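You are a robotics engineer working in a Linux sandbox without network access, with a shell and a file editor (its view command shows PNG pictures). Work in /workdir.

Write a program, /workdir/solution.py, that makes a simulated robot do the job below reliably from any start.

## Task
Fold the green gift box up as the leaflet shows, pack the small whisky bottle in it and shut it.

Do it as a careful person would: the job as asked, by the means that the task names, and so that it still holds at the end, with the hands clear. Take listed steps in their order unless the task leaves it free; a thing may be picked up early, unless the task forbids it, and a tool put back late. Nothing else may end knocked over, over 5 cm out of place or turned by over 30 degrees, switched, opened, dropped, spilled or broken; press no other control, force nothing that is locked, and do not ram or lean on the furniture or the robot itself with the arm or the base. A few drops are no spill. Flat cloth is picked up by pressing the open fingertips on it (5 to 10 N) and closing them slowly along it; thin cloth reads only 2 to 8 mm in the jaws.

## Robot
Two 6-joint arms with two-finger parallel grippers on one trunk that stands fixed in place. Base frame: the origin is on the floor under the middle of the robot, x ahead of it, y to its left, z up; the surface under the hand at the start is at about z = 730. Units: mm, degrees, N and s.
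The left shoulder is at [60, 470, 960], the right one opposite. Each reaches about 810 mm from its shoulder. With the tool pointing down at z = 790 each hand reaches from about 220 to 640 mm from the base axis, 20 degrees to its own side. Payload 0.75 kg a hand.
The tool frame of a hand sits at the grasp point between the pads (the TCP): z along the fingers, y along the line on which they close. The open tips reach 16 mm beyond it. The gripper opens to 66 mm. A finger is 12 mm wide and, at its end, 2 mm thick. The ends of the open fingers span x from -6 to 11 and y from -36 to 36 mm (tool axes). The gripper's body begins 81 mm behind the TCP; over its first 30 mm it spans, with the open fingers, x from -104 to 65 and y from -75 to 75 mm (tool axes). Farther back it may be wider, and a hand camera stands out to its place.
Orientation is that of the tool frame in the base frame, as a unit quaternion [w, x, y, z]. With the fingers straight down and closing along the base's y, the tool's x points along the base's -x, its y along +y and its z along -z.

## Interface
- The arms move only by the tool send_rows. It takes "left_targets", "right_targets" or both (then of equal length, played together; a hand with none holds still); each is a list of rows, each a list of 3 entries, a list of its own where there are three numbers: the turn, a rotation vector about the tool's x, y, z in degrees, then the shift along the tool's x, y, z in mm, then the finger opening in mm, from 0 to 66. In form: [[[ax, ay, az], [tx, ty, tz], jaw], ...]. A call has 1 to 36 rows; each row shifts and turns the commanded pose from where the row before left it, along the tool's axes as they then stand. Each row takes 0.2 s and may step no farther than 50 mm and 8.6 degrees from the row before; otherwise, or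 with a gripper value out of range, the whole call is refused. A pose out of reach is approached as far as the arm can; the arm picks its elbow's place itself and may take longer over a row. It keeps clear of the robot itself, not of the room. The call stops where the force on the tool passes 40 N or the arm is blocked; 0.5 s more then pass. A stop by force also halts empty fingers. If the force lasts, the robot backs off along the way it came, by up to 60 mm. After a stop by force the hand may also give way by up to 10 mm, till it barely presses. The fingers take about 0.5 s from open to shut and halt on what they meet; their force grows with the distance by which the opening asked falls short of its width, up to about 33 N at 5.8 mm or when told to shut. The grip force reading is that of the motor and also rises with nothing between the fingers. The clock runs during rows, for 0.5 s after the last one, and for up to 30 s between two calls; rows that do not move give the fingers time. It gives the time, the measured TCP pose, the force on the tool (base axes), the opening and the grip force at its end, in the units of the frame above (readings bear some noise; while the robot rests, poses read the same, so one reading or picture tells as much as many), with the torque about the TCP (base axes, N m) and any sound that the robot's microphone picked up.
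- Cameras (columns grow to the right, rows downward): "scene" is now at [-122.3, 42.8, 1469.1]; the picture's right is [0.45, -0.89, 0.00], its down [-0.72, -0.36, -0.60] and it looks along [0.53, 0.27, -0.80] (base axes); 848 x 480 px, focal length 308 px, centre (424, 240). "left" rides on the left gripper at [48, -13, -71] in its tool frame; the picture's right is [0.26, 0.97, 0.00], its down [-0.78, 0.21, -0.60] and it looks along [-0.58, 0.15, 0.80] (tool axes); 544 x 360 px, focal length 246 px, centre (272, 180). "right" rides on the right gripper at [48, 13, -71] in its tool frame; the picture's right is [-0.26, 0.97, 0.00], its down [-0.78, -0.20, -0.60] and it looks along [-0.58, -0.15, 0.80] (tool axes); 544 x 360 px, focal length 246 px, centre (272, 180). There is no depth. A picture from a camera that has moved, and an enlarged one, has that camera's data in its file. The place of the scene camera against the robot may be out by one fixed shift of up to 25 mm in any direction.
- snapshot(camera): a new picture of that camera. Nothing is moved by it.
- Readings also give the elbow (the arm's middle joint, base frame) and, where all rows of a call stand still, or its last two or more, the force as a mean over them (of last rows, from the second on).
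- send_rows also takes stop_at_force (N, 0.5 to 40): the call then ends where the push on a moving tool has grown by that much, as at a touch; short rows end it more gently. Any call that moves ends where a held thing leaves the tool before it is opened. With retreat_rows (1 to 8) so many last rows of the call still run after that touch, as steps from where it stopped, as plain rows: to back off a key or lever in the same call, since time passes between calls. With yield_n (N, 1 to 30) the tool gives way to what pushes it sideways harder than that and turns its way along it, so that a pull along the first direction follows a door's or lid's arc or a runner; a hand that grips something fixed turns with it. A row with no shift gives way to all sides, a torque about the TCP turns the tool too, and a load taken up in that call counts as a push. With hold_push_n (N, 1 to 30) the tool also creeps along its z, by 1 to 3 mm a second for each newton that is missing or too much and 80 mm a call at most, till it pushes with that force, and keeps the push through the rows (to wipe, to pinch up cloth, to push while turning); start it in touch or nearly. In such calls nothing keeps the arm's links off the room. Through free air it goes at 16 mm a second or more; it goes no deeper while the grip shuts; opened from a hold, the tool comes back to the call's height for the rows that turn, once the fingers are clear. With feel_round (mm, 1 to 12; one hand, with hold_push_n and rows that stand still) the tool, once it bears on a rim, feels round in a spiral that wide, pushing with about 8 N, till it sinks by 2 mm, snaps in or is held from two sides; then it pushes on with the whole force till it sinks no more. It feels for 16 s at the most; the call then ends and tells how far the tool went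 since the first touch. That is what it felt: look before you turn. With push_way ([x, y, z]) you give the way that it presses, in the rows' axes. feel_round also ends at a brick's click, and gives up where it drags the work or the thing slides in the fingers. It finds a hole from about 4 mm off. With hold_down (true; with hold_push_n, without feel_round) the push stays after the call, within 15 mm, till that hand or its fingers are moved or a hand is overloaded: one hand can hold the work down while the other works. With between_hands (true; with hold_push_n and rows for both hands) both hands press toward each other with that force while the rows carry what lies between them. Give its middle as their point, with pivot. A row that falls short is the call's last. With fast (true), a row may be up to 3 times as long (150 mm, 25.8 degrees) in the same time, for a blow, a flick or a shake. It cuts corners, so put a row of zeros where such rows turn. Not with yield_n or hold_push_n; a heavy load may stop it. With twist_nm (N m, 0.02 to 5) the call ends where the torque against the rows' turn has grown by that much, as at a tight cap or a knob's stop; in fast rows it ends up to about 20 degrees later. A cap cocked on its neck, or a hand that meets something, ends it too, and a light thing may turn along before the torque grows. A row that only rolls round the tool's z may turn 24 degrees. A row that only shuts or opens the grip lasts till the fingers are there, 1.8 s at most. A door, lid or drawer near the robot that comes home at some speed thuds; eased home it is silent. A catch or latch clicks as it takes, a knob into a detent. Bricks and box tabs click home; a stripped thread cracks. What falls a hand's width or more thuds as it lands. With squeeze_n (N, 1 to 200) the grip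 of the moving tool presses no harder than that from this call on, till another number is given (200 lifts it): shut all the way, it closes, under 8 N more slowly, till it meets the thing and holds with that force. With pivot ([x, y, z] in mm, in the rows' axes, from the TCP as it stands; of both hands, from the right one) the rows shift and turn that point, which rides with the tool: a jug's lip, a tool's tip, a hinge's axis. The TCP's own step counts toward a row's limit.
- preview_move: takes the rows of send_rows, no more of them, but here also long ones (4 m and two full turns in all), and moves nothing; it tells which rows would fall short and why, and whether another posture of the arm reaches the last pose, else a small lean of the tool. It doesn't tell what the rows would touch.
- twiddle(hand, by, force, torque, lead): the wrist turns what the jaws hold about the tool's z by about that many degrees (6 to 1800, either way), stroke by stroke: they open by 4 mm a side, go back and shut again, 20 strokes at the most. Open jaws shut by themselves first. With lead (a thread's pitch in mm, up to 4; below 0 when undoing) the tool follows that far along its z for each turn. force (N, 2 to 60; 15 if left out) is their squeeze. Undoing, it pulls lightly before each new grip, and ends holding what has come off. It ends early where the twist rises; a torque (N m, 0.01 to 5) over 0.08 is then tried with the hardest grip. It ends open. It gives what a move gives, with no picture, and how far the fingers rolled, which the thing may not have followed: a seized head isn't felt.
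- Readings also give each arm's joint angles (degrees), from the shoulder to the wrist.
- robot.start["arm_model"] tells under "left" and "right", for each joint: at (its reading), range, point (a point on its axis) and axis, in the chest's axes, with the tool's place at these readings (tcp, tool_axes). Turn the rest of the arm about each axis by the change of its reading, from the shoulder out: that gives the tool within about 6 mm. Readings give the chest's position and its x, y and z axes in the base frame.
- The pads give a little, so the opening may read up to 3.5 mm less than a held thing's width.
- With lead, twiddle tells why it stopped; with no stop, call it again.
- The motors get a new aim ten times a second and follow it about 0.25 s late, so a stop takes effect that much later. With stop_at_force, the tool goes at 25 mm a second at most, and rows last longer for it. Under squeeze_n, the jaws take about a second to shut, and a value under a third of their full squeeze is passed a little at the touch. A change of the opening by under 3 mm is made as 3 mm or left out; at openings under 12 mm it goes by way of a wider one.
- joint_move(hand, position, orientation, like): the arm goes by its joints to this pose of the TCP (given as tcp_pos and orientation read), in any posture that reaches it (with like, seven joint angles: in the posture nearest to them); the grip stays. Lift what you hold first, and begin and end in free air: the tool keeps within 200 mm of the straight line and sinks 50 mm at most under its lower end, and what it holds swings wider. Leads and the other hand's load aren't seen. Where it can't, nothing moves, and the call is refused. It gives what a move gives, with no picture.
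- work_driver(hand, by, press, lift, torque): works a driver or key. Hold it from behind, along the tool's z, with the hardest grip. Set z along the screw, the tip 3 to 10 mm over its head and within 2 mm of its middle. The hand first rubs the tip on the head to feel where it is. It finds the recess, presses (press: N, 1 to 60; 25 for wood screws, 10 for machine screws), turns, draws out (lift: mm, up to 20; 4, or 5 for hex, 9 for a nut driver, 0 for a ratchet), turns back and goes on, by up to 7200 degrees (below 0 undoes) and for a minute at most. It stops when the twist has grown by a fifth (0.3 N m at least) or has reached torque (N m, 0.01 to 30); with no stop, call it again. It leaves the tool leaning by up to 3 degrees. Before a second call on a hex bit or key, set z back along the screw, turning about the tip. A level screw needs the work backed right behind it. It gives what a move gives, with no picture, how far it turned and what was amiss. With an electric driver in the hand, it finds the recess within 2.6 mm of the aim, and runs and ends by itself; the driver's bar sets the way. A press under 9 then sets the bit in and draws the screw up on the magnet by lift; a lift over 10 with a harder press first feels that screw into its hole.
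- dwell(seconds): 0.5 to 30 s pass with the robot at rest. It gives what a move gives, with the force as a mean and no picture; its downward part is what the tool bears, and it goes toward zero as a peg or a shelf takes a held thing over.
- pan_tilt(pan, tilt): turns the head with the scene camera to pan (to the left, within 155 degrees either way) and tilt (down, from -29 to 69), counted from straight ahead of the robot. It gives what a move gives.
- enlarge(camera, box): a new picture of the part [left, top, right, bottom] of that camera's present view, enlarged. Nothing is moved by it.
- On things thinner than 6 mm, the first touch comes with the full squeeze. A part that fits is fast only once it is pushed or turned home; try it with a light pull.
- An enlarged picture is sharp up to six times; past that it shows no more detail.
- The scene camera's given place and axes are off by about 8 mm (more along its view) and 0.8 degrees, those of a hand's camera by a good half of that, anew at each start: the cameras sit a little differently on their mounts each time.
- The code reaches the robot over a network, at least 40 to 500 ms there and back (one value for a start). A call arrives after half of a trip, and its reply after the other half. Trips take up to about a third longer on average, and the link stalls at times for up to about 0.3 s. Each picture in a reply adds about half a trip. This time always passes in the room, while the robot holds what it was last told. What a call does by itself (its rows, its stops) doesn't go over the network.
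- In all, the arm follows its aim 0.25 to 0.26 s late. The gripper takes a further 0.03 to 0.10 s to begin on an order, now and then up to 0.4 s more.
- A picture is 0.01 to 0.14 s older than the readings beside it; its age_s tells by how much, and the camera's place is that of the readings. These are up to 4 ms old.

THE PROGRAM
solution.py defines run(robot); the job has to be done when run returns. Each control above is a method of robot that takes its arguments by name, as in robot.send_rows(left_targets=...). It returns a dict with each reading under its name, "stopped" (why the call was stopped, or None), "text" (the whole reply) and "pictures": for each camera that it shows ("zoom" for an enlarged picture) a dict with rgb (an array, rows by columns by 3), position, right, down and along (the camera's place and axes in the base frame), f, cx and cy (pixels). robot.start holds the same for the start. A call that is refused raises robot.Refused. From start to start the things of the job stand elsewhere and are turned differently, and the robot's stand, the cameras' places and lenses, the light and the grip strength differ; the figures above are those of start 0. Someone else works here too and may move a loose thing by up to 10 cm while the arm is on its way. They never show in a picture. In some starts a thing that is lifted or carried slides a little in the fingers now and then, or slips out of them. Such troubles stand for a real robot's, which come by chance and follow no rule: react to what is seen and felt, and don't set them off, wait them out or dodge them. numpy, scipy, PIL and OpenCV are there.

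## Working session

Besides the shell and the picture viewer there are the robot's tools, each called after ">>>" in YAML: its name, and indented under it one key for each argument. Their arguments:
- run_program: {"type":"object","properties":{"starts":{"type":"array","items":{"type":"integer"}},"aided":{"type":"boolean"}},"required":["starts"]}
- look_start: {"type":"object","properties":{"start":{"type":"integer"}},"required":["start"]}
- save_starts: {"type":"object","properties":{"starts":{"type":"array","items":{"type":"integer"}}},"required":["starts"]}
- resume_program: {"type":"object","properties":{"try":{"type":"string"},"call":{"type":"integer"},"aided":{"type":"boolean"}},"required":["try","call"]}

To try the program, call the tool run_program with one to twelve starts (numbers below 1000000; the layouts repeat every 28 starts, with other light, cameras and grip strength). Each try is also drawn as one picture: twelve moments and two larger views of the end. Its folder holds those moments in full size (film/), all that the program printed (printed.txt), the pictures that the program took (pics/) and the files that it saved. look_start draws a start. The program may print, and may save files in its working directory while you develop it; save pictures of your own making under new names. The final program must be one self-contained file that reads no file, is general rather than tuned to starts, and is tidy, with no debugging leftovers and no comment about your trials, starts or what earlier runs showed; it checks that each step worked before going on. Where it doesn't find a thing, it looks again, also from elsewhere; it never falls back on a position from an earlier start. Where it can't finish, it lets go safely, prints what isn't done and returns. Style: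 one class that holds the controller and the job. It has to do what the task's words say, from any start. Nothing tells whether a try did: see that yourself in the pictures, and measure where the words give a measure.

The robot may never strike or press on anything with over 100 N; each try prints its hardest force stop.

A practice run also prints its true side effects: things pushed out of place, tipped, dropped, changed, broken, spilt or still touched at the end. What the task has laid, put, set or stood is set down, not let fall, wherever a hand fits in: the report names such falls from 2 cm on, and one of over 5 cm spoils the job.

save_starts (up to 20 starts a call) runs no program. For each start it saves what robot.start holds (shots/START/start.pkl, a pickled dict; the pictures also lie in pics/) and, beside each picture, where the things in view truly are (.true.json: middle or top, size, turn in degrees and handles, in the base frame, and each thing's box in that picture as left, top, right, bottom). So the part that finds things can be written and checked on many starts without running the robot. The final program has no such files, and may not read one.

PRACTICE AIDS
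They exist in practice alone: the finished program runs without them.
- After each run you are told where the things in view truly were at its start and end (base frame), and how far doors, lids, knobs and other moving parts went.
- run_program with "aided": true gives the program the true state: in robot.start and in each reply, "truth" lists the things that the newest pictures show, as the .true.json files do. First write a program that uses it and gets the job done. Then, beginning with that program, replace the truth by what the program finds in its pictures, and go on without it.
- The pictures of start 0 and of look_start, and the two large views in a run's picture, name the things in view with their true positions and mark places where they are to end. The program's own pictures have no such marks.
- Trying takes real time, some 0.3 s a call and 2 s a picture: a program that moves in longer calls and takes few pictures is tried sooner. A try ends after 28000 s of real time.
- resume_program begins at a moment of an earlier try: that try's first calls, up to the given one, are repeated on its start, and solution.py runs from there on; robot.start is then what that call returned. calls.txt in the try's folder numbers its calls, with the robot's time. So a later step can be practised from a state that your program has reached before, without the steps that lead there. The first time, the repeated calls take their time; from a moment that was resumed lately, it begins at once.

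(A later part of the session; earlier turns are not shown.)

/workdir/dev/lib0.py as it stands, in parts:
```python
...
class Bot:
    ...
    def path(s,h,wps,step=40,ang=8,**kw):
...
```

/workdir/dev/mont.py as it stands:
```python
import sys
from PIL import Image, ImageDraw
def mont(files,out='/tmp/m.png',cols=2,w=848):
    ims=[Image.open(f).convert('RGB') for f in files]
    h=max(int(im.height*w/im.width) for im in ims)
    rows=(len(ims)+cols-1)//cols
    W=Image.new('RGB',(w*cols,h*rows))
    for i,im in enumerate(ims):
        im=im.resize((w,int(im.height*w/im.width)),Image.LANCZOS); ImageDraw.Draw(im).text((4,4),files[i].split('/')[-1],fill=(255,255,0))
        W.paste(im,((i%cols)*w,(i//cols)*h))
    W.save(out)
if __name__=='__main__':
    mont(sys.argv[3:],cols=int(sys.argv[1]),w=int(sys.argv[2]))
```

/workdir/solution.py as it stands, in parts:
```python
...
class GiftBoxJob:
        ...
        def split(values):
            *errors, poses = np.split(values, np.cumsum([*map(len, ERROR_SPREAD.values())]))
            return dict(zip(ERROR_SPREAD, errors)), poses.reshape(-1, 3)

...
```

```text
truly, at the end (base frame, mm): green gift box inside top [394.0, -5.0, 732.0], turned -92.0 degrees; end post middle [446.0, 305.0, 753.0], turned 90.0 degrees; end post middle [446.0, 385.0, 753.0], turned 90.0 degrees; green gift box right wall top middle [387.0, -84.0, 773.0], turned to 90.7 degrees (shut 90.0, open 0.0); brass finial middle [263.0, 330.0, 743.0], turned 90.0 degrees; green gift box left wall top middle [392.0, 74.0, 773.0], turned to 88.6 degrees (shut 90.0, open 0.0); green gift box right outer wall middle [387.0, -86.0, 752.0], turned to 89.3 degrees (shut 90.0, open 0.0); green gift box right lid wing middle [386.0, -78.0, 756.0], turned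 to 89.7 degrees (shut 90.0, open 0.0); green gift box right inner wall middle [387.0, -81.0, 753.0], turned to 88.3 degrees (shut 90.0, open 0.0); green gift box left outer wall middle [392.0, 76.0, 752.0], turned to 89.3 degrees (shut 90.0, open 0.0); green gift box left lid wing middle [390.0, 67.0, 756.0], turned to 90.4 degrees (shut 90.0, open 0.0); green gift box left inner wall middle [392.0, 71.0, 753.0], turned to 90.4 degrees (shut 90.0, open 0.0); brass finial middle [263.0, 400.0, 743.0], turned 90.0 degrees; green gift box lid middle [390.0, -5.0, 771.0], turned to 91.2 degrees (shut 90.0, open 0.0); green gift box front wall middle [338.0, -4.0, 752.0], turned to 89.4 degrees (shut 90.0, open 0.0); green gift box tuck flap middle [340.0, -4.0, 751.0], turned to 88.2 degrees (shut 90.0, open 0.0)
truly, parts that move: green gift box right back ear turns from 90 (shut) to 0 (open) degrees: 0 at the start, -80.8 to 160.4 on the way, 89.4 at the end; green gift box back wall turns from 90 (shut) to 0 (open) degrees: -0 at the start, -0 to 167.6 on the way, 91.2 at the end; green gift box right outer wall turns from 90 (shut) to 0 (open) degrees: -0 at the start, -1.5 to 90.5 on the way, 89.3 at the end; green gift box right wall top turns from 90 (shut) to 0 (open) degrees: 0 at the start, -0.9 to 102.8 on the way, 90.7 at the end; green gift box right lid wing turns from 90 (shut) to 0 (open) degrees: 0 at the start, -1.2 to 172 on the way, 89.7 at the end; green gift box right inner wall turns from 90 (shut) to 0 (open) degrees: 0 at the start, -0.7 to 108.2 on the way, 88.3 at the end; green gift box lid turns from 90 (shut) to 0 (open) degrees: -0 at the start, -67.9 to 91.2 on the way, 91.2 at the end; green gift box right front ear turns from 90 (shut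) to 0 (open) degrees: -0 at the start, -75.8 to 160.5 on the way, 89.4 at the end
laying the bottle by: the bottle has been moved
The box is folded, packed and shut.

start 97: the program ran to its end; ended at 1113 s after 514 calls; force stops 0; side effects: none; picture: runs/078_start97/film.png
truly, at the start (base frame, mm): green gift box middle [378.0, -26.0, 731.0], turned 146.0 degrees; small whisky bottle middle [433.0, 203.0, 796.0], turned -125.0 degrees; green gift box inside top [376.0, -29.0, 732.0], turned 146.0 degrees; green gift box right front ear middle [335.0, 89.0, 731.0], turned to -0.0 degrees (shut 90.0, open 0.0); green gift box right wall top middle [274.0, 44.0, 731.0], turned to 0.0 degrees (shut 90.0, open 0.0); green gift box lid middle [298.0, -144.0, 731.0], turned to -0.0 degrees (shut 90.0, open 0.0); green gift box right inner wall middle [255.0, 57.0, 731.0], turned to 0.0 degrees (shut 90.0, open 0.0); green gift box right outer wall middle [294.0, 31.0, 731.0], turned to -0.0 degrees (shut 90.0, open 0.0); green gift box back wall middle [338.0, -86.0, 731.0], turned to -0.0 degrees (shut 90.0, open 0.0); green gift box left lid wing middle [369.0, -195.0, 731.0], turned to 0.0 degrees (shut 90.0, open 0.0); green gift box tuck flap middle [260.0, -200.0, 731.0], turned to -0.0 degrees (shut 90.0, open 0.0); green gift box front wall middle [418.0, 34.0, 731.0], turned to 0.0 degrees (shut 90.0, open 0.0); green gift box left back ear middle [422.0, -140.0, 731.0], turned to 0.0 degrees (shut 90.0, open 0.0); green gift box right lid wing middle [224.0, -98.0, 731.0], turned to 0.0 degrees (shut 90.0, open 0.0); green gift box right back ear middle [256.0, -28.0, 731.0], turned to 0.0 degrees (shut 90.0, open 0.0); green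 gift box left outer wall middle [463.0, -83.0, 731.0], turned to -0.0 degrees (shut 90.0, open 0.0)
truly, at the end (base frame, mm): green gift box inside top [388.0, 20.0, 732.0], turned -87.0 degrees; green gift box left wall top middle [381.0, 99.0, 773.0], turned to 88.4 degrees (shut 90.0, open 0.0); green gift box left outer wall middle [381.0, 101.0, 752.0], turned to 89.3 degrees (shut 90.0, open 0.0); green gift box left lid wing middle [380.0, 92.0, 756.0], turned to 91.1 degrees (shut 90.0, open 0.0); green gift box left inner wall middle [381.0, 96.0, 753.0], turned to 90.6 degrees (shut 90.0, open 0.0); green gift box right wall top middle [388.0, -59.0, 773.0], turned to 89.1 degrees (shut 90.0, open 0.0); green gift box right outer wall middle [388.0, -61.0, 752.0], turned to 89.3 degrees (shut 90.0, open 0.0); brass finial middle [313.0, 430.0, 743.0], turned 90.0 degrees; end post middle [496.0, 405.0, 753.0], turned 90.0 degrees; green gift box right inner wall middle [388.0, -56.0, 753.0], turned to 89.9 degrees (shut 90.0, open 0.0); green gift box right lid wing middle [386.0, -52.0, 756.0], turned to 90.7 degrees (shut 90.0, open 0.0); folded red t-shirt middle [452.0, -464.0, 759.0], turned -89.0 degrees; green gift box lid middle [385.0, 20.0, 771.0], turned to 91.3 degrees (shut 90.0, open 0.0); folded red t-shirt middle [469.0, -459.0, 739.0], turned -91.0 degrees; green gift box front wall middle [333.0, 18.0, 752.0], turned to 89.3 degrees (shut 90.0, open 0.0); green gift box tuck flap middle [335.0, 18.0, 751.0], turned to 88.0 degrees (shut 90.0, open 0.0)
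truly, parts that move: green gift box right front ear turns from 90 (shut) to 0 (open) degrees: -0 at the start, -76.5 to 164.8 on the way, 89.4 at the end; green gift box right wall top turns from 90 (shut) to 0 (open) degrees: 0 at the start, -0.4 to 102.6 on the way, 89.1 at the end; green gift box lid turns from 90 (shut) to 0 (open) degrees: -0 at the start, -69.5 to 91.3 on the way, 91.3 at the end; green gift box right inner wall turns from 90 (shut) to 0 (open) degrees: 0 at the start, -0.1 to 107.6 on the way, 89.9 at the end; green gift box right outer wall turns from 90 (shut) to 0 (open) degrees: -0 at the start, -1.9 to 90.5 on the way, 89.3 at the end; green gift box back wall turns from 90 (shut) to 0 (open) degrees: -0 at the start, -0.3 to 167.4 on the way, 91.1 at the end; green gift box left lid wing turns from 90 (shut) to 0 (open) degrees: 0 at the start, 0 to 172 on the way, 91.1 at the end; green gift box tuck flap turns from 90 (shut) to 0 (open) degrees: -0 at the start, -0 to 111.1 on the way, 88 at the end
The box is folded, packed and shut.

start 98: the program ran to its end; ended at 937 s after 475 calls; force stops 0; side effects: none; picture: runs/078_start98/film.png
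truly, at the start (base frame, mm): green gift box middle [403.0, -52.0, 731.0], turned -167.0 degrees; small whisky bottle middle [463.0, 115.0, 796.0], turned -65.0 degrees; green gift box inside top [404.0, -56.0, 732.0], turned -167.0 degrees; green gift box right back ear middle [321.0, -142.0, 731.0], turned to 0.0 degrees (shut 90.0, open 0.0); green gift box right outer wall middle [304.0, -74.0, 731.0], turned to -0.0 degrees (shut 90.0, open 0.0); green gift box right wall top middle [281.0, -79.0, 731.0], turned to 0.0 degrees (shut 90.0, open 0.0); green gift box right inner wall middle [259.0, -84.0, 731.0], turned to 0.0 degrees (shut 90.0, open 0.0); green gift box right lid wing middle [349.0, -213.0, 731.0], turned to 0.0 degrees (shut 90.0, open 0.0); green gift box back wall middle [419.0, -122.0, 731.0], turned to -0.0 degrees (shut 90.0, open 0.0); green gift box lid middle [434.0, -192.0, 731.0], turned to -0.0 degrees (shut 90.0, open 0.0); green gift box right front ear middle [290.0, -5.0, 731.0], turned to -0.0 degrees (shut 90.0, open 0.0); green gift box front wall middle [388.0, 18.0, 731.0], turned to 0.0 degrees (shut 90.0, open 0.0); green gift box tuck flap middle [449.0, -258.0, 731.0], turned to -0.0 degrees (shut 90.0, open 0.0); green gift box left back ear middle [516.0, -99.0, 731.0], turned to 0.0 degrees (shut 90.0, open 0.0); brass finial middle [313.0, 330.0, 743.0], turned 90.0 degrees; green gift box left lid wing middle [520.0, -175.0, 731.0], turned to 0.0 degrees (shut 90.0, open 0.0)
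truly, at the end (base frame, mm): green gift box middle [383.0, 0.0, 731.0], turned -91.0 degrees; green gift box inside top [387.0, 0.0, 732.0], turned -91.0 degrees; brass finial middle [313.0, 330.0, 743.0], turned 90.0 degrees; end post middle [496.0, 305.0, 753.0], turned 90.0 degrees; green gift box right wall top middle [382.0, -79.0, 773.0], turned to 88.4 degrees (shut 90.0, open 0.0); green gift box left wall top middle [384.0, 78.0, 773.0], turned to 89.3 degrees (shut 90.0, open 0.0); brass finial middle [313.0, 400.0, 743.0], turned 90.0 degrees; green gift box right outer wall middle [382.0, -81.0, 752.0], turned to 89.3 degrees (shut 90.0, open 0.0); end post middle [496.0, 385.0, 753.0], turned 90.0 degrees; green gift box left outer wall middle [384.0, 81.0, 752.0], turned to 89.3 degrees (shut 90.0, open 0.0); green gift box right lid wing middle [380.0, -73.0, 756.0], turned to 88.5 degrees (shut 90.0, open 0.0); green gift box right inner wall middle [382.0, -76.0, 753.0], turned to 90.6 degrees (shut 90.0, open 0.0); green gift box left inner wall middle [384.0, 76.0, 753.0], turned to 89.7 degrees (shut 90.0, open 0.0); green gift box left lid wing middle [382.0, 72.0, 756.0], turned to 91.5 degrees (shut 90.0, open 0.0); green gift box lid middle [383.0, 0.0, 771.0], turned to 91.0 degrees (shut 90.0, open 0.0); green gift box front wall middle [332.0, 0.0, 752.0], turned to 89.2 degrees (shut 90.0, open 0.0)
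truly, parts that move: green gift box right back ear turns from 90 (shut) to 0 (open) degrees: 0 at the start, -76.8 to 160.8 on the way, 89.4 at the end; green gift box right outer wall turns from 90 (shut) to 0 (open) degrees: -0 at the start, -1 to 90.5 on the way, 89.3 at the end; green gift box right wall top turns from 90 (shut) to 0 (open) degrees: 0 at the start, -0.9 to 102.5 on the way, 88.4 at the end; green gift box right inner wall turns from 90 (shut) to 0 (open) degrees: 0 at the start, -0.7 to 107.8 on the way, 90.6 at the end; green gift box right lid wing turns from 90 (shut) to 0 (open) degrees: 0 at the start, -1 to 169.3 on the way, 88.5 at the end; green gift box back wall turns from 90 (shut) to 0 (open) degrees: -0 at the start, -0 to 166.8 on the way, 91.4 at the end; green gift box lid turns from 90 (shut) to 0 (open) degrees: -0 at the start, -70.3 to 91 on the way, 91 at the end; green gift box right front ear turns from 90 (shut) to 0 (open) degrees: -0 at the start, -71.7 to 161.8 on the way, 89.4 at the end
The box is folded, packed and shut.

start 99: the program ran to its end; ended at 993 s after 474 calls; force stops 0; side effects: none; picture: runs/078_start99/film.png
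truly, at the start (base frame, mm): green gift box middle [382.0, -50.0, 731.0], turned -83.0 degrees; small whisky bottle middle [469.0, 257.0, 796.0], turned 32.0 degrees; green gift box inside top [386.0, -50.0, 732.0], turned -83.0 degrees; green gift box left inner wall middle [366.0, 97.0, 731.0], turned to 0.0 degrees (shut 90.0, open 0.0); green gift box left wall top middle [368.0, 74.0, 731.0], turned to 0.0 degrees (shut 90.0, open 0.0); green gift box left outer wall middle [371.0, 51.0, 731.0], turned to -0.0 degrees (shut 90.0, open 0.0); green gift box left back ear middle [441.0, 57.0, 731.0], turned to 0.0 degrees (shut 90.0, open 0.0); green gift box right front ear middle [324.0, -158.0, 731.0], turned to -0.0 degrees (shut 90.0, open 0.0); green gift box left front ear middle [301.0, 41.0, 731.0], turned to -0.0 degrees (shut 90.0, open 0.0); green gift box right outer wall middle [394.0, -152.0, 731.0], turned to -0.0 degrees (shut 90.0, open 0.0); green gift box front wall middle [311.0, -58.0, 731.0], turned to 0.0 degrees (shut 90.0, open 0.0); green gift box right wall top middle [397.0, -175.0, 731.0], turned to 0.0 degrees (shut 90.0, open 0.0); green gift box right inner wall middle [399.0, -197.0, 731.0], turned to 0.0 degrees (shut 90.0, open 0.0); green gift box left lid wing middle [517.0, 53.0, 731.0], turned to 0.0 degrees (shut 90.0, open 0.0); green gift box right back ear middle [464.0, -142.0, 731.0], turned to 0.0 degrees (shut 90.0, open 0.0); green gift box back wall middle [454.0, -42.0, 731.0], turned to -0.0 degrees (shut 90.0, open 0.0)
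truly, at the end (base frame, mm): green gift box middle [385.0, 6.0, 731.0], turned -94.0 degrees; green gift box inside top [389.0, 6.0, 732.0], turned -94.0 degrees; green gift box left wall top middle [390.0, 85.0, 773.0], turned to 88.4 degrees (shut 90.0, open 0.0); green gift box right wall top middle [380.0, -72.0, 773.0], turned to 91.1 degrees (shut 90.0, open 0.0); green gift box left outer wall middle [390.0, 87.0, 752.0], turned to 89.3 degrees (shut 90.0, open 0.0); green gift box left lid wing middle [388.0, 79.0, 757.0], turned to 91.3 degrees (shut 90.0, open 0.0); green gift box left inner wall middle [390.0, 82.0, 753.0], turned to 90.6 degrees (shut 90.0, open 0.0); green gift box right outer wall middle [380.0, -75.0, 752.0], turned to 89.3 degrees (shut 90.0, open 0.0); green gift box right lid wing middle [379.0, -66.0, 757.0], turned to 90.2 degrees (shut 90.0, open 0.0); green gift box right inner wall middle [381.0, -69.0, 752.0], turned to 87.9 degrees (shut 90.0, open 0.0); end post middle [496.0, 405.0, 753.0], turned 90.0 degrees; brass finial middle [313.0, 430.0, 743.0], turned 90.0 degrees; folded red t-shirt middle [452.0, -464.0, 759.0], turned -89.0 degrees; folded red t-shirt middle [469.0, -459.0, 739.0], turned -91.0 degrees; green gift box lid middle [385.0, 6.0, 772.0], turned to 89.8 degrees (shut 90.0, open 0.0); green gift box tuck flap middle [336.0, 9.0, 753.0], turned to 89.6 degrees (shut 90.0, open 0.0)
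truly, parts that move: green gift box left inner wall turns from 90 (shut) to 0 (open) degrees: 0 at the start, 0 to 108.5 on the way, 90.6 at the end; green gift box left wall top turns from 90 (shut) to 0 (open) degrees: 0 at the start, -0.5 to 102.9 on the way, 88.4 at the end; green gift box left outer wall turns from 90 (shut) to 0 (open) degrees: -0 at the start, -0.6 to 90.6 on the way, 89.3 at the end; green gift box left back ear turns from 90 (shut) to 0 (open) degrees: 0 at the start, -81.1 to 164.1 on the way, 89.4 at the end; green gift box right front ear turns from 90 (shut) to 0 (open) degrees: -0 at the start, -72.5 to 161.1 on the way, 89.4 at the end; green gift box left front ear turns from 90 (shut) to 0 (open) degrees: -0 at the start, -72.5 to 161.1 on the way, 89.4 at the end; green gift box right outer wall turns from 90 (shut) to 0 (open) degrees: -0 at the start, -1.8 to 90.5 on the way, 89.3 at the end; green gift box front wall turns from 90 (shut) to 0 (open) degrees: 0 at the start, 0 to 162.3 on the way, 89 at the end
laying the bottle by: the bottle has been moved
The box is folded, packed and shut.

start 100: the program ran to its end; ended at 921 s after 467 calls; force stops 0; side effects: none; picture: runs/078_start100/film.png
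truly, at the start (base frame, mm): green gift box middle [386.0, -105.0, 731.0], turned -133.0 degrees; small whisky bottle middle [476.0, 121.0, 796.0], turned -13.0 degrees; green gift box inside top [388.0, -107.0, 732.0], turned -133.0 degrees; green gift box left front ear middle [403.0, 16.0, 731.0], turned to -0.0 degrees (shut 90.0, open 0.0); green gift box front wall middle [334.0, -55.0, 731.0], turned to 0.0 degrees (shut 90.0, open 0.0); green gift box left wall top middle [472.0, -14.0, 731.0], turned to 0.0 degrees (shut 90.0, open 0.0); green gift box left inner wall middle [487.0, 3.0, 731.0], turned to 0.0 degrees (shut 90.0, open 0.0); green gift box left outer wall middle [456.0, -31.0, 731.0], turned to -0.0 degrees (shut 90.0, open 0.0); green gift box right back ear middle [368.0, -226.0, 731.0], turned to 0.0 degrees (shut 90.0, open 0.0); brass finial middle [313.0, 330.0, 743.0], turned 90.0 degrees; green gift box right outer wall middle [315.0, -179.0, 731.0], turned to -0.0 degrees (shut 90.0, open 0.0); green gift box right wall top middle [299.0, -196.0, 731.0], turned to 0.0 degrees (shut 90.0, open 0.0); green gift box right inner wall middle [284.0, -212.0, 731.0], turned to 0.0 degrees (shut 90.0, open 0.0); green gift box right lid wing middle [431.0, -268.0, 731.0], turned to 0.0 degrees (shut 90.0, open 0.0); green gift box back wall middle [438.0, -154.0, 731.0], turned to -0.0 degrees (shut 90.0, open 0.0); end post middle [496.0, 305.0, 753.0], turned 90.0 degrees
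truly, at the end (base frame, mm): green gift box inside top [389.0, -6.0, 732.0], turned -91.0 degrees; brass finial middle [313.0, 330.0, 743.0], turned 90.0 degrees; end post middle [496.0, 305.0, 753.0], turned 90.0 degrees; green gift box right wall top middle [384.0, -85.0, 773.0], turned to 89.7 degrees (shut 90.0, open 0.0); green gift box left wall top middle [386.0, 73.0, 773.0], turned to 88.5 degrees (shut 90.0, open 0.0); green gift box right outer wall middle [384.0, -87.0, 752.0], turned to 89.3 degrees (shut 90.0, open 0.0); brass finial middle [313.0, 400.0, 743.0], turned 90.0 degrees; green gift box right lid wing middle [382.0, -79.0, 757.0], turned to 88.7 degrees (shut 90.0, open 0.0); green gift box right inner wall middle [384.0, -82.0, 753.0], turned to 89.3 degrees (shut 90.0, open 0.0); end post middle [496.0, 385.0, 753.0], turned 90.0 degrees; green gift box left outer wall middle [386.0, 75.0, 752.0], turned to 89.3 degrees (shut 90.0, open 0.0); green gift box left lid wing middle [383.0, 66.0, 757.0], turned to 90.1 degrees (shut 90.0, open 0.0); green gift box left inner wall middle [385.0, 70.0, 753.0], turned to 90.5 degrees (shut 90.0, open 0.0); green gift box lid middle [385.0, -6.0, 772.0], turned to 89.6 degrees (shut 90.0, open 0.0); green gift box tuck flap middle [335.0, -6.0, 753.0], turned to 89.9 degrees (shut 90.0, open 0.0); green gift box front wall middle [333.0, -6.0, 752.0], turned to 89.1 degrees (shut 90.0, open 0.0)
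truly, parts that move: green gift box left front ear turns from 90 (shut) to 0 (open) degrees: -0 at the start, -72.6 to 161.3 on the way, 89.4 at the end; green gift box front wall turns from 90 (shut) to 0 (open) degrees: 0 at the start, 0 to 162 on the way, 89.1 at the end; green gift box left wall top turns from 90 (shut) to 0 (open) degrees: 0 at the start, -0.5 to 103 on the way, 88.5 at the end; green gift box left inner wall turns from 90 (shut) to 0 (open) degrees: 0 at the start, 0 to 108.1 on the way, 90.5 at the end; green gift box left outer wall turns from 90 (shut) to 0 (open) degrees: -0 at the start, -0.3 to 90.5 on the way, 89.3 at the end; green gift box right back ear turns from 90 (shut) to 0 (open) degrees: 0 at the start, -71 to 159.3 on the way, 89.4 at the end; green gift box right outer wall turns from 90 (shut) to 0 (open) degrees: -0 at the start, -1.3 to 90.4 on the way, 89.3 at the end; green gift box right wall top turns from 90 (shut) to 0 (open) degrees: 0 at the start, -0.3 to 102.1 on the way, 89.7 at the end
The box is folded, packed and shut.

start 101: the program ran to its end; ended at 1028 s after 483 calls; force stops 0; side effects: none; picture: runs/078_start101/film.png
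truly, at the start (base frame, mm): green gift box middle [391.0, -46.0, 731.0], turned 157.0 degrees; small whisky bottle middle [408.0, 114.0, 796.0], turned 30.0 degrees; green gift box inside top [389.0, -50.0, 732.0], turned 157.0 degrees; green gift box lid middle [336.0, -178.0, 731.0], turned to -0.0 degrees (shut 90.0, open 0.0); green gift box left lid wing middle [416.0, -214.0, 731.0], turned to 0.0 degrees (shut 90.0, open 0.0); green gift box back wall middle [363.0, -113.0, 731.0], turned to -0.0 degrees (shut 90.0, open 0.0); green gift box left back ear middle [456.0, -149.0, 731.0], turned to 0.0 degrees (shut 90.0, open 0.0); green gift box tuck flap middle [310.0, -240.0, 731.0], turned to -0.0 degrees (shut 90.0, open 0.0); end post middle [446.0, 305.0, 753.0], turned 90.0 degrees; green gift box right lid wing middle [254.0, -147.0, 731.0], turned to 0.0 degrees (shut 90.0, open 0.0); green gift box right front ear middle [325.0, 57.0, 731.0], turned to -0.0 degrees (shut 90.0, open 0.0); green gift box left outer wall middle [485.0, -85.0, 731.0], turned to -0.0 degrees (shut 90.0, open 0.0); green gift box right back ear middle [272.0, -73.0, 731.0], turned to 0.0 degrees (shut 90.0, open 0.0); green gift box left wall top middle [507.0, -94.0, 731.0], turned to 0.0 degrees (shut 90.0, open 0.0); green gift box front wall middle [418.0, 20.0, 731.0], turned to 0.0 degrees (shut 90.0, open 0.0); green gift box left inner wall middle [528.0, -103.0, 731.0], turned to 0.0 degrees (shut 90.0, open 0.0)
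truly, at the end (base frame, mm): green gift box middle [380.0, -6.0, 731.0], turned -93.0 degrees; green gift box inside top [384.0, -6.0, 732.0], turned -93.0 degrees; end post middle [446.0, 305.0, 753.0], turned 90.0 degrees; brass finial middle [263.0, 330.0, 743.0], turned 90.0 degrees; green gift box right wall top middle [375.0, -85.0, 773.0], turned to 90.2 degrees (shut 90.0, open 0.0); end post middle [446.0, 385.0, 753.0], turned 90.0 degrees; green gift box left wall top middle [384.0, 73.0, 773.0], turned to 88.6 degrees (shut 90.0, open 0.0); green gift box right outer wall middle [375.0, -87.0, 752.0], turned to 89.3 degrees (shut 90.0, open 0.0); green gift box right lid wing middle [374.0, -78.0, 756.0], turned to 90.2 degrees (shut 90.0, open 0.0); green gift box right inner wall middle [376.0, -82.0, 753.0], turned to 88.8 degrees (shut 90.0, open 0.0); green gift box left outer wall middle [384.0, 75.0, 752.0], turned to 89.3 degrees (shut 90.0, open 0.0); green gift box left lid wing middle [382.0, 66.0, 756.0], turned to 90.6 degrees (shut 90.0, open 0.0); green gift box left inner wall middle [384.0, 70.0, 753.0], turned to 90.4 degrees (shut 90.0, open 0.0); brass finial middle [263.0, 400.0, 743.0], turned 90.0 degrees; green gift box lid middle [380.0, -6.0, 771.0], turned to 90.9 degrees (shut 90.0, open 0.0); green gift box back wall middle [430.0, -9.0, 752.0], turned to 91.5 degrees (shut 90.0, open 0.0)
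truly, parts that move: green gift box lid turns from 90 (shut) to 0 (open) degrees: -0 at the start, -69.8 to 90.9 on the way, 90.9 at the end; green gift box left lid wing turns from 90 (shut) to 0 (open) degrees: 0 at the start, 0 to 171.1 on the way, 90.6 at the end; green gift box back wall turns from 90 (shut) to 0 (open) degrees: -0 at the start, -0.1 to 166.3 on the way, 91.5 at the end; green gift box left back ear turns from 90 (shut) to 0 (open) degrees: 0 at the start, -74.2 to 161.6 on the way, 89.4 at the end; green gift box tuck flap turns from 90 (shut) to 0 (open) degrees: -0 at the start, -0 to 123.4 on the way, 88.5 at the end; green gift box right lid wing turns from 90 (shut) to 0 (open) degrees: 0 at the start, -1 to 172 on the way, 90.2 at the end; green gift box right front ear turns from 90 (shut) to 0 (open) degrees: -0 at the start, -71.6 to 161.1 on the way, 89.4 at the end; green gift box left outer wall turns from 90 (shut) to 0 (open) degrees: -0 at the start, -0.1 to 90.5 on the way, 89.3 at the end
The box is folded, packed and shut.

start 102: the program ran to its end; ended at 904 s after 445 calls; force stops 0; side effects: none; picture: runs/078_start102/film.png
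truly, at the start (base frame, mm): green gift box middle [377.0, 49.0, 731.0], turned -51.0 degrees; small whisky bottle middle [440.0, 269.0, 796.0], turned 50.0 degrees; green gift box inside top [381.0, 52.0, 732.0], turned -51.0 degrees; end post middle [496.0, 455.0, 753.0], turned 90.0 degrees; green gift box right front ear middle [386.0, -73.0, 731.0], turned to -0.0 degrees (shut 90.0, open 0.0); green gift box front wall middle [322.0, 4.0, 731.0], turned to 0.0 degrees (shut 90.0, open 0.0); green gift box right outer wall middle [442.0, -30.0, 731.0], turned to -0.0 degrees (shut 90.0, open 0.0); green gift box right wall top middle [457.0, -48.0, 731.0], turned to 0.0 degrees (shut 90.0, open 0.0); end post middle [496.0, 535.0, 753.0], turned 90.0 degrees; green gift box right inner wall middle [471.0, -66.0, 731.0], turned to 0.0 degrees (shut 90.0, open 0.0); green gift box left lid wing middle [435.0, 209.0, 731.0], turned to 0.0 degrees (shut 90.0, open 0.0); brass finial middle [313.0, 480.0, 743.0], turned 90.0 degrees; green gift box right back ear middle [495.0, 16.0, 731.0], turned to 0.0 degrees (shut 90.0, open 0.0); green gift box left front ear middle [260.0, 82.0, 731.0], turned to -0.0 degrees (shut 90.0, open 0.0); green gift box back wall middle [433.0, 95.0, 731.0], turned to -0.0 degrees (shut 90.0, open 0.0); green gift box tuck flap middle [541.0, 182.0, 731.0], turned to -0.0 degrees (shut 90.0, open 0.0)
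truly, at the end (base frame, mm): green gift box middle [379.0, 12.0, 731.0], turned -94.0 degrees; green gift box inside top [383.0, 12.0, 732.0], turned -94.0 degrees; green gift box left wall top middle [385.0, 91.0, 773.0], turned to 89.8 degrees (shut 90.0, open 0.0); green gift box right wall top middle [374.0, -66.0, 773.0], turned to 88.9 degrees (shut 90.0, open 0.0); green gift box left outer wall middle [385.0, 93.0, 752.0], turned to 89.3 degrees (shut 90.0, open 0.0); green gift box left lid wing middle [382.0, 85.0, 757.0], turned to 89.4 degrees (shut 90.0, open 0.0); green gift box left inner wall middle [384.0, 88.0, 753.0], turned to 89.2 degrees (shut 90.0, open 0.0); folded red t-shirt middle [452.0, -414.0, 759.0], turned -89.0 degrees; green gift box right outer wall middle [374.0, -68.0, 752.0], turned to 89.3 degrees (shut 90.0, open 0.0); green gift box right lid wing middle [372.0, -59.0, 757.0], turned to 91.7 degrees (shut 90.0, open 0.0); green gift box right inner wall middle [375.0, -63.0, 753.0], turned to 90.1 degrees (shut 90.0, open 0.0); green gift box right front ear middle [345.0, -64.0, 751.0], turned to 89.4 degrees (shut 90.0, open 0.0); folded red t-shirt middle [469.0, -409.0, 739.0], turned -91.0 degrees; green gift box lid middle [379.0, 12.0, 772.0], turned to 89.9 degrees (shut 90.0, open 0.0); end post middle [496.0, 455.0, 753.0], turned 90.0 degrees; brass finial middle [313.0, 480.0, 743.0], turned 90.0 degrees
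truly, parts that move: green gift box right front ear turns from 90 (shut) to 0 (open) degrees: -0 at the start, -71.7 to 160.2 on the way, 89.4 at the end; green gift box front wall turns from 90 (shut) to 0 (open) degrees: 0 at the start, 0 to 161.8 on the way, 88.9 at the end; green gift box right outer wall turns from 90 (shut) to 0 (open) degrees: -0 at the start, -0.1 to 89.7 on the way, 89.3 at the end; green gift box right wall top turns from 90 (shut) to 0 (open) degrees: 0 at the start, -1.2 to 100.1 on the way, 88.9 at the end; green gift box right inner wall turns from 90 (shut) to 0 (open) degrees: 0 at the start, -1.1 to 107.6 on the way, 90.1 at the end; green gift box left lid wing turns from 90 (shut) to 0 (open) degrees: 0 at the start, 0 to 167.8 on the way, 89.4 at the end; green gift box right back ear turns from 90 (shut) to 0 (open) degrees: 0 at the start, -76.1 to 163.1 on the way, 89.4 at the end; green gift box left front ear turns from 90 (shut) to 0 (open) degrees: -0 at the start, -71.7 to 158.6 on the way, 89.4 at the end
The box is folded, packed and shut.
```

```bash
cd /workdir && cp solution.py bak/solution_078.py && rm -rf bak/src_078 && cp -r src bak/src_078 && cmp solution.py runs/078_start102/solution.py
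python3 - <<'EOF'
import glob,sys
sys.path.insert(0,'dev')
from mont import mont
key=lambda f:int(f.split('/')[-1].split('_')[0])
a=[]
for s in [119,*range(92,103)]:
    z=sorted(glob.glob(f'runs/078_start{s}/pics/*_zoom.png'), key=key)
    a+= [z[-4], z[-1]]
mont(a,'/tmp/a.png',6,260)
c=[]
for s in (94,96,99):
    z=sorted(glob.glob(f'runs/078_start{s}/pics/*_zoom.png'), key=key); c+=z[2:7]
mont(c,'/tmp/c.png',5,310)
EOF
```

```text
(no output)
```

View /tmp/a.png

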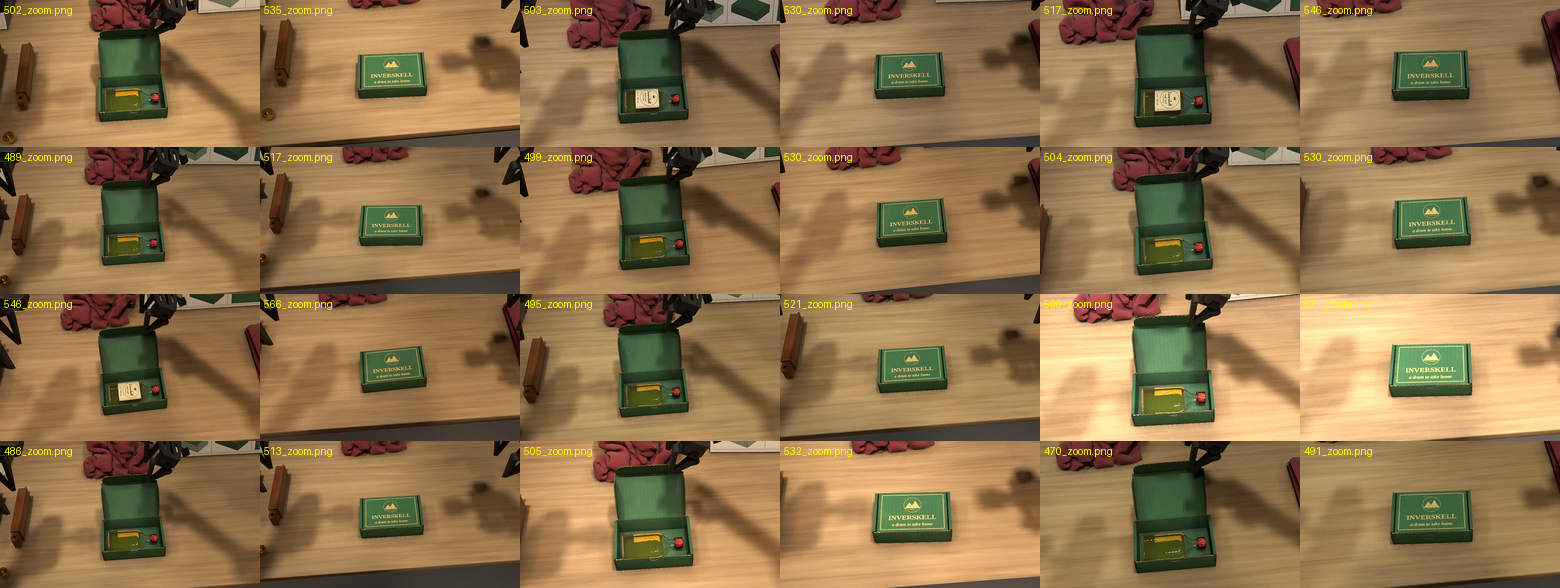

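View /tmp/c.png

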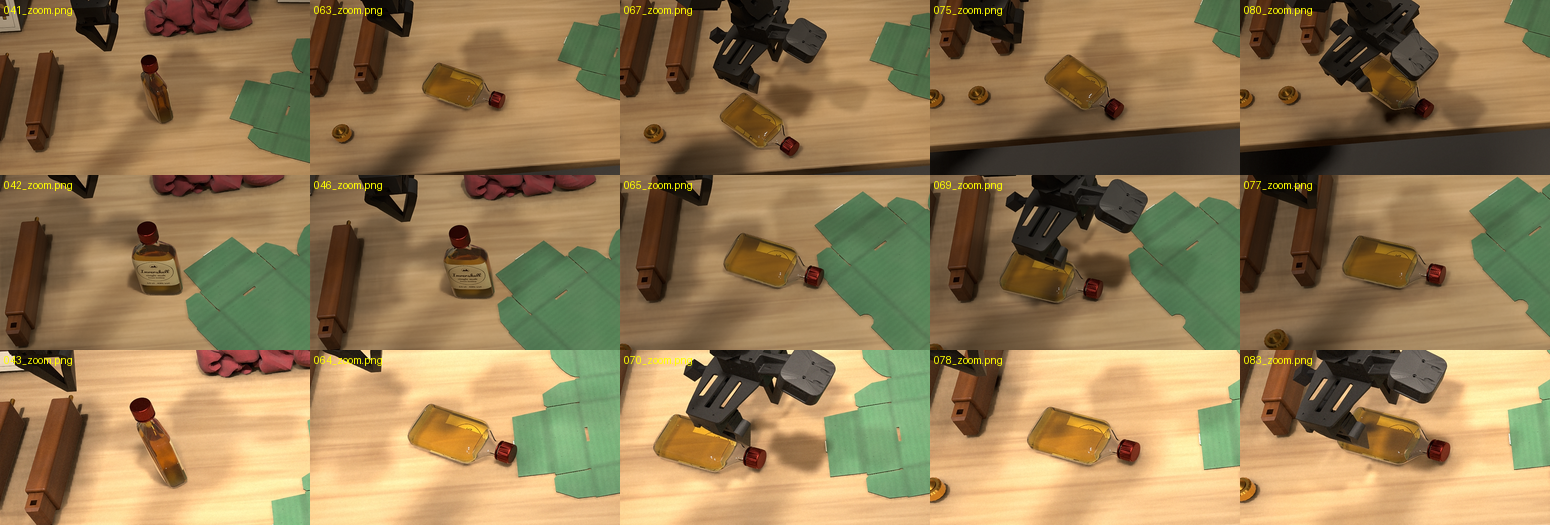

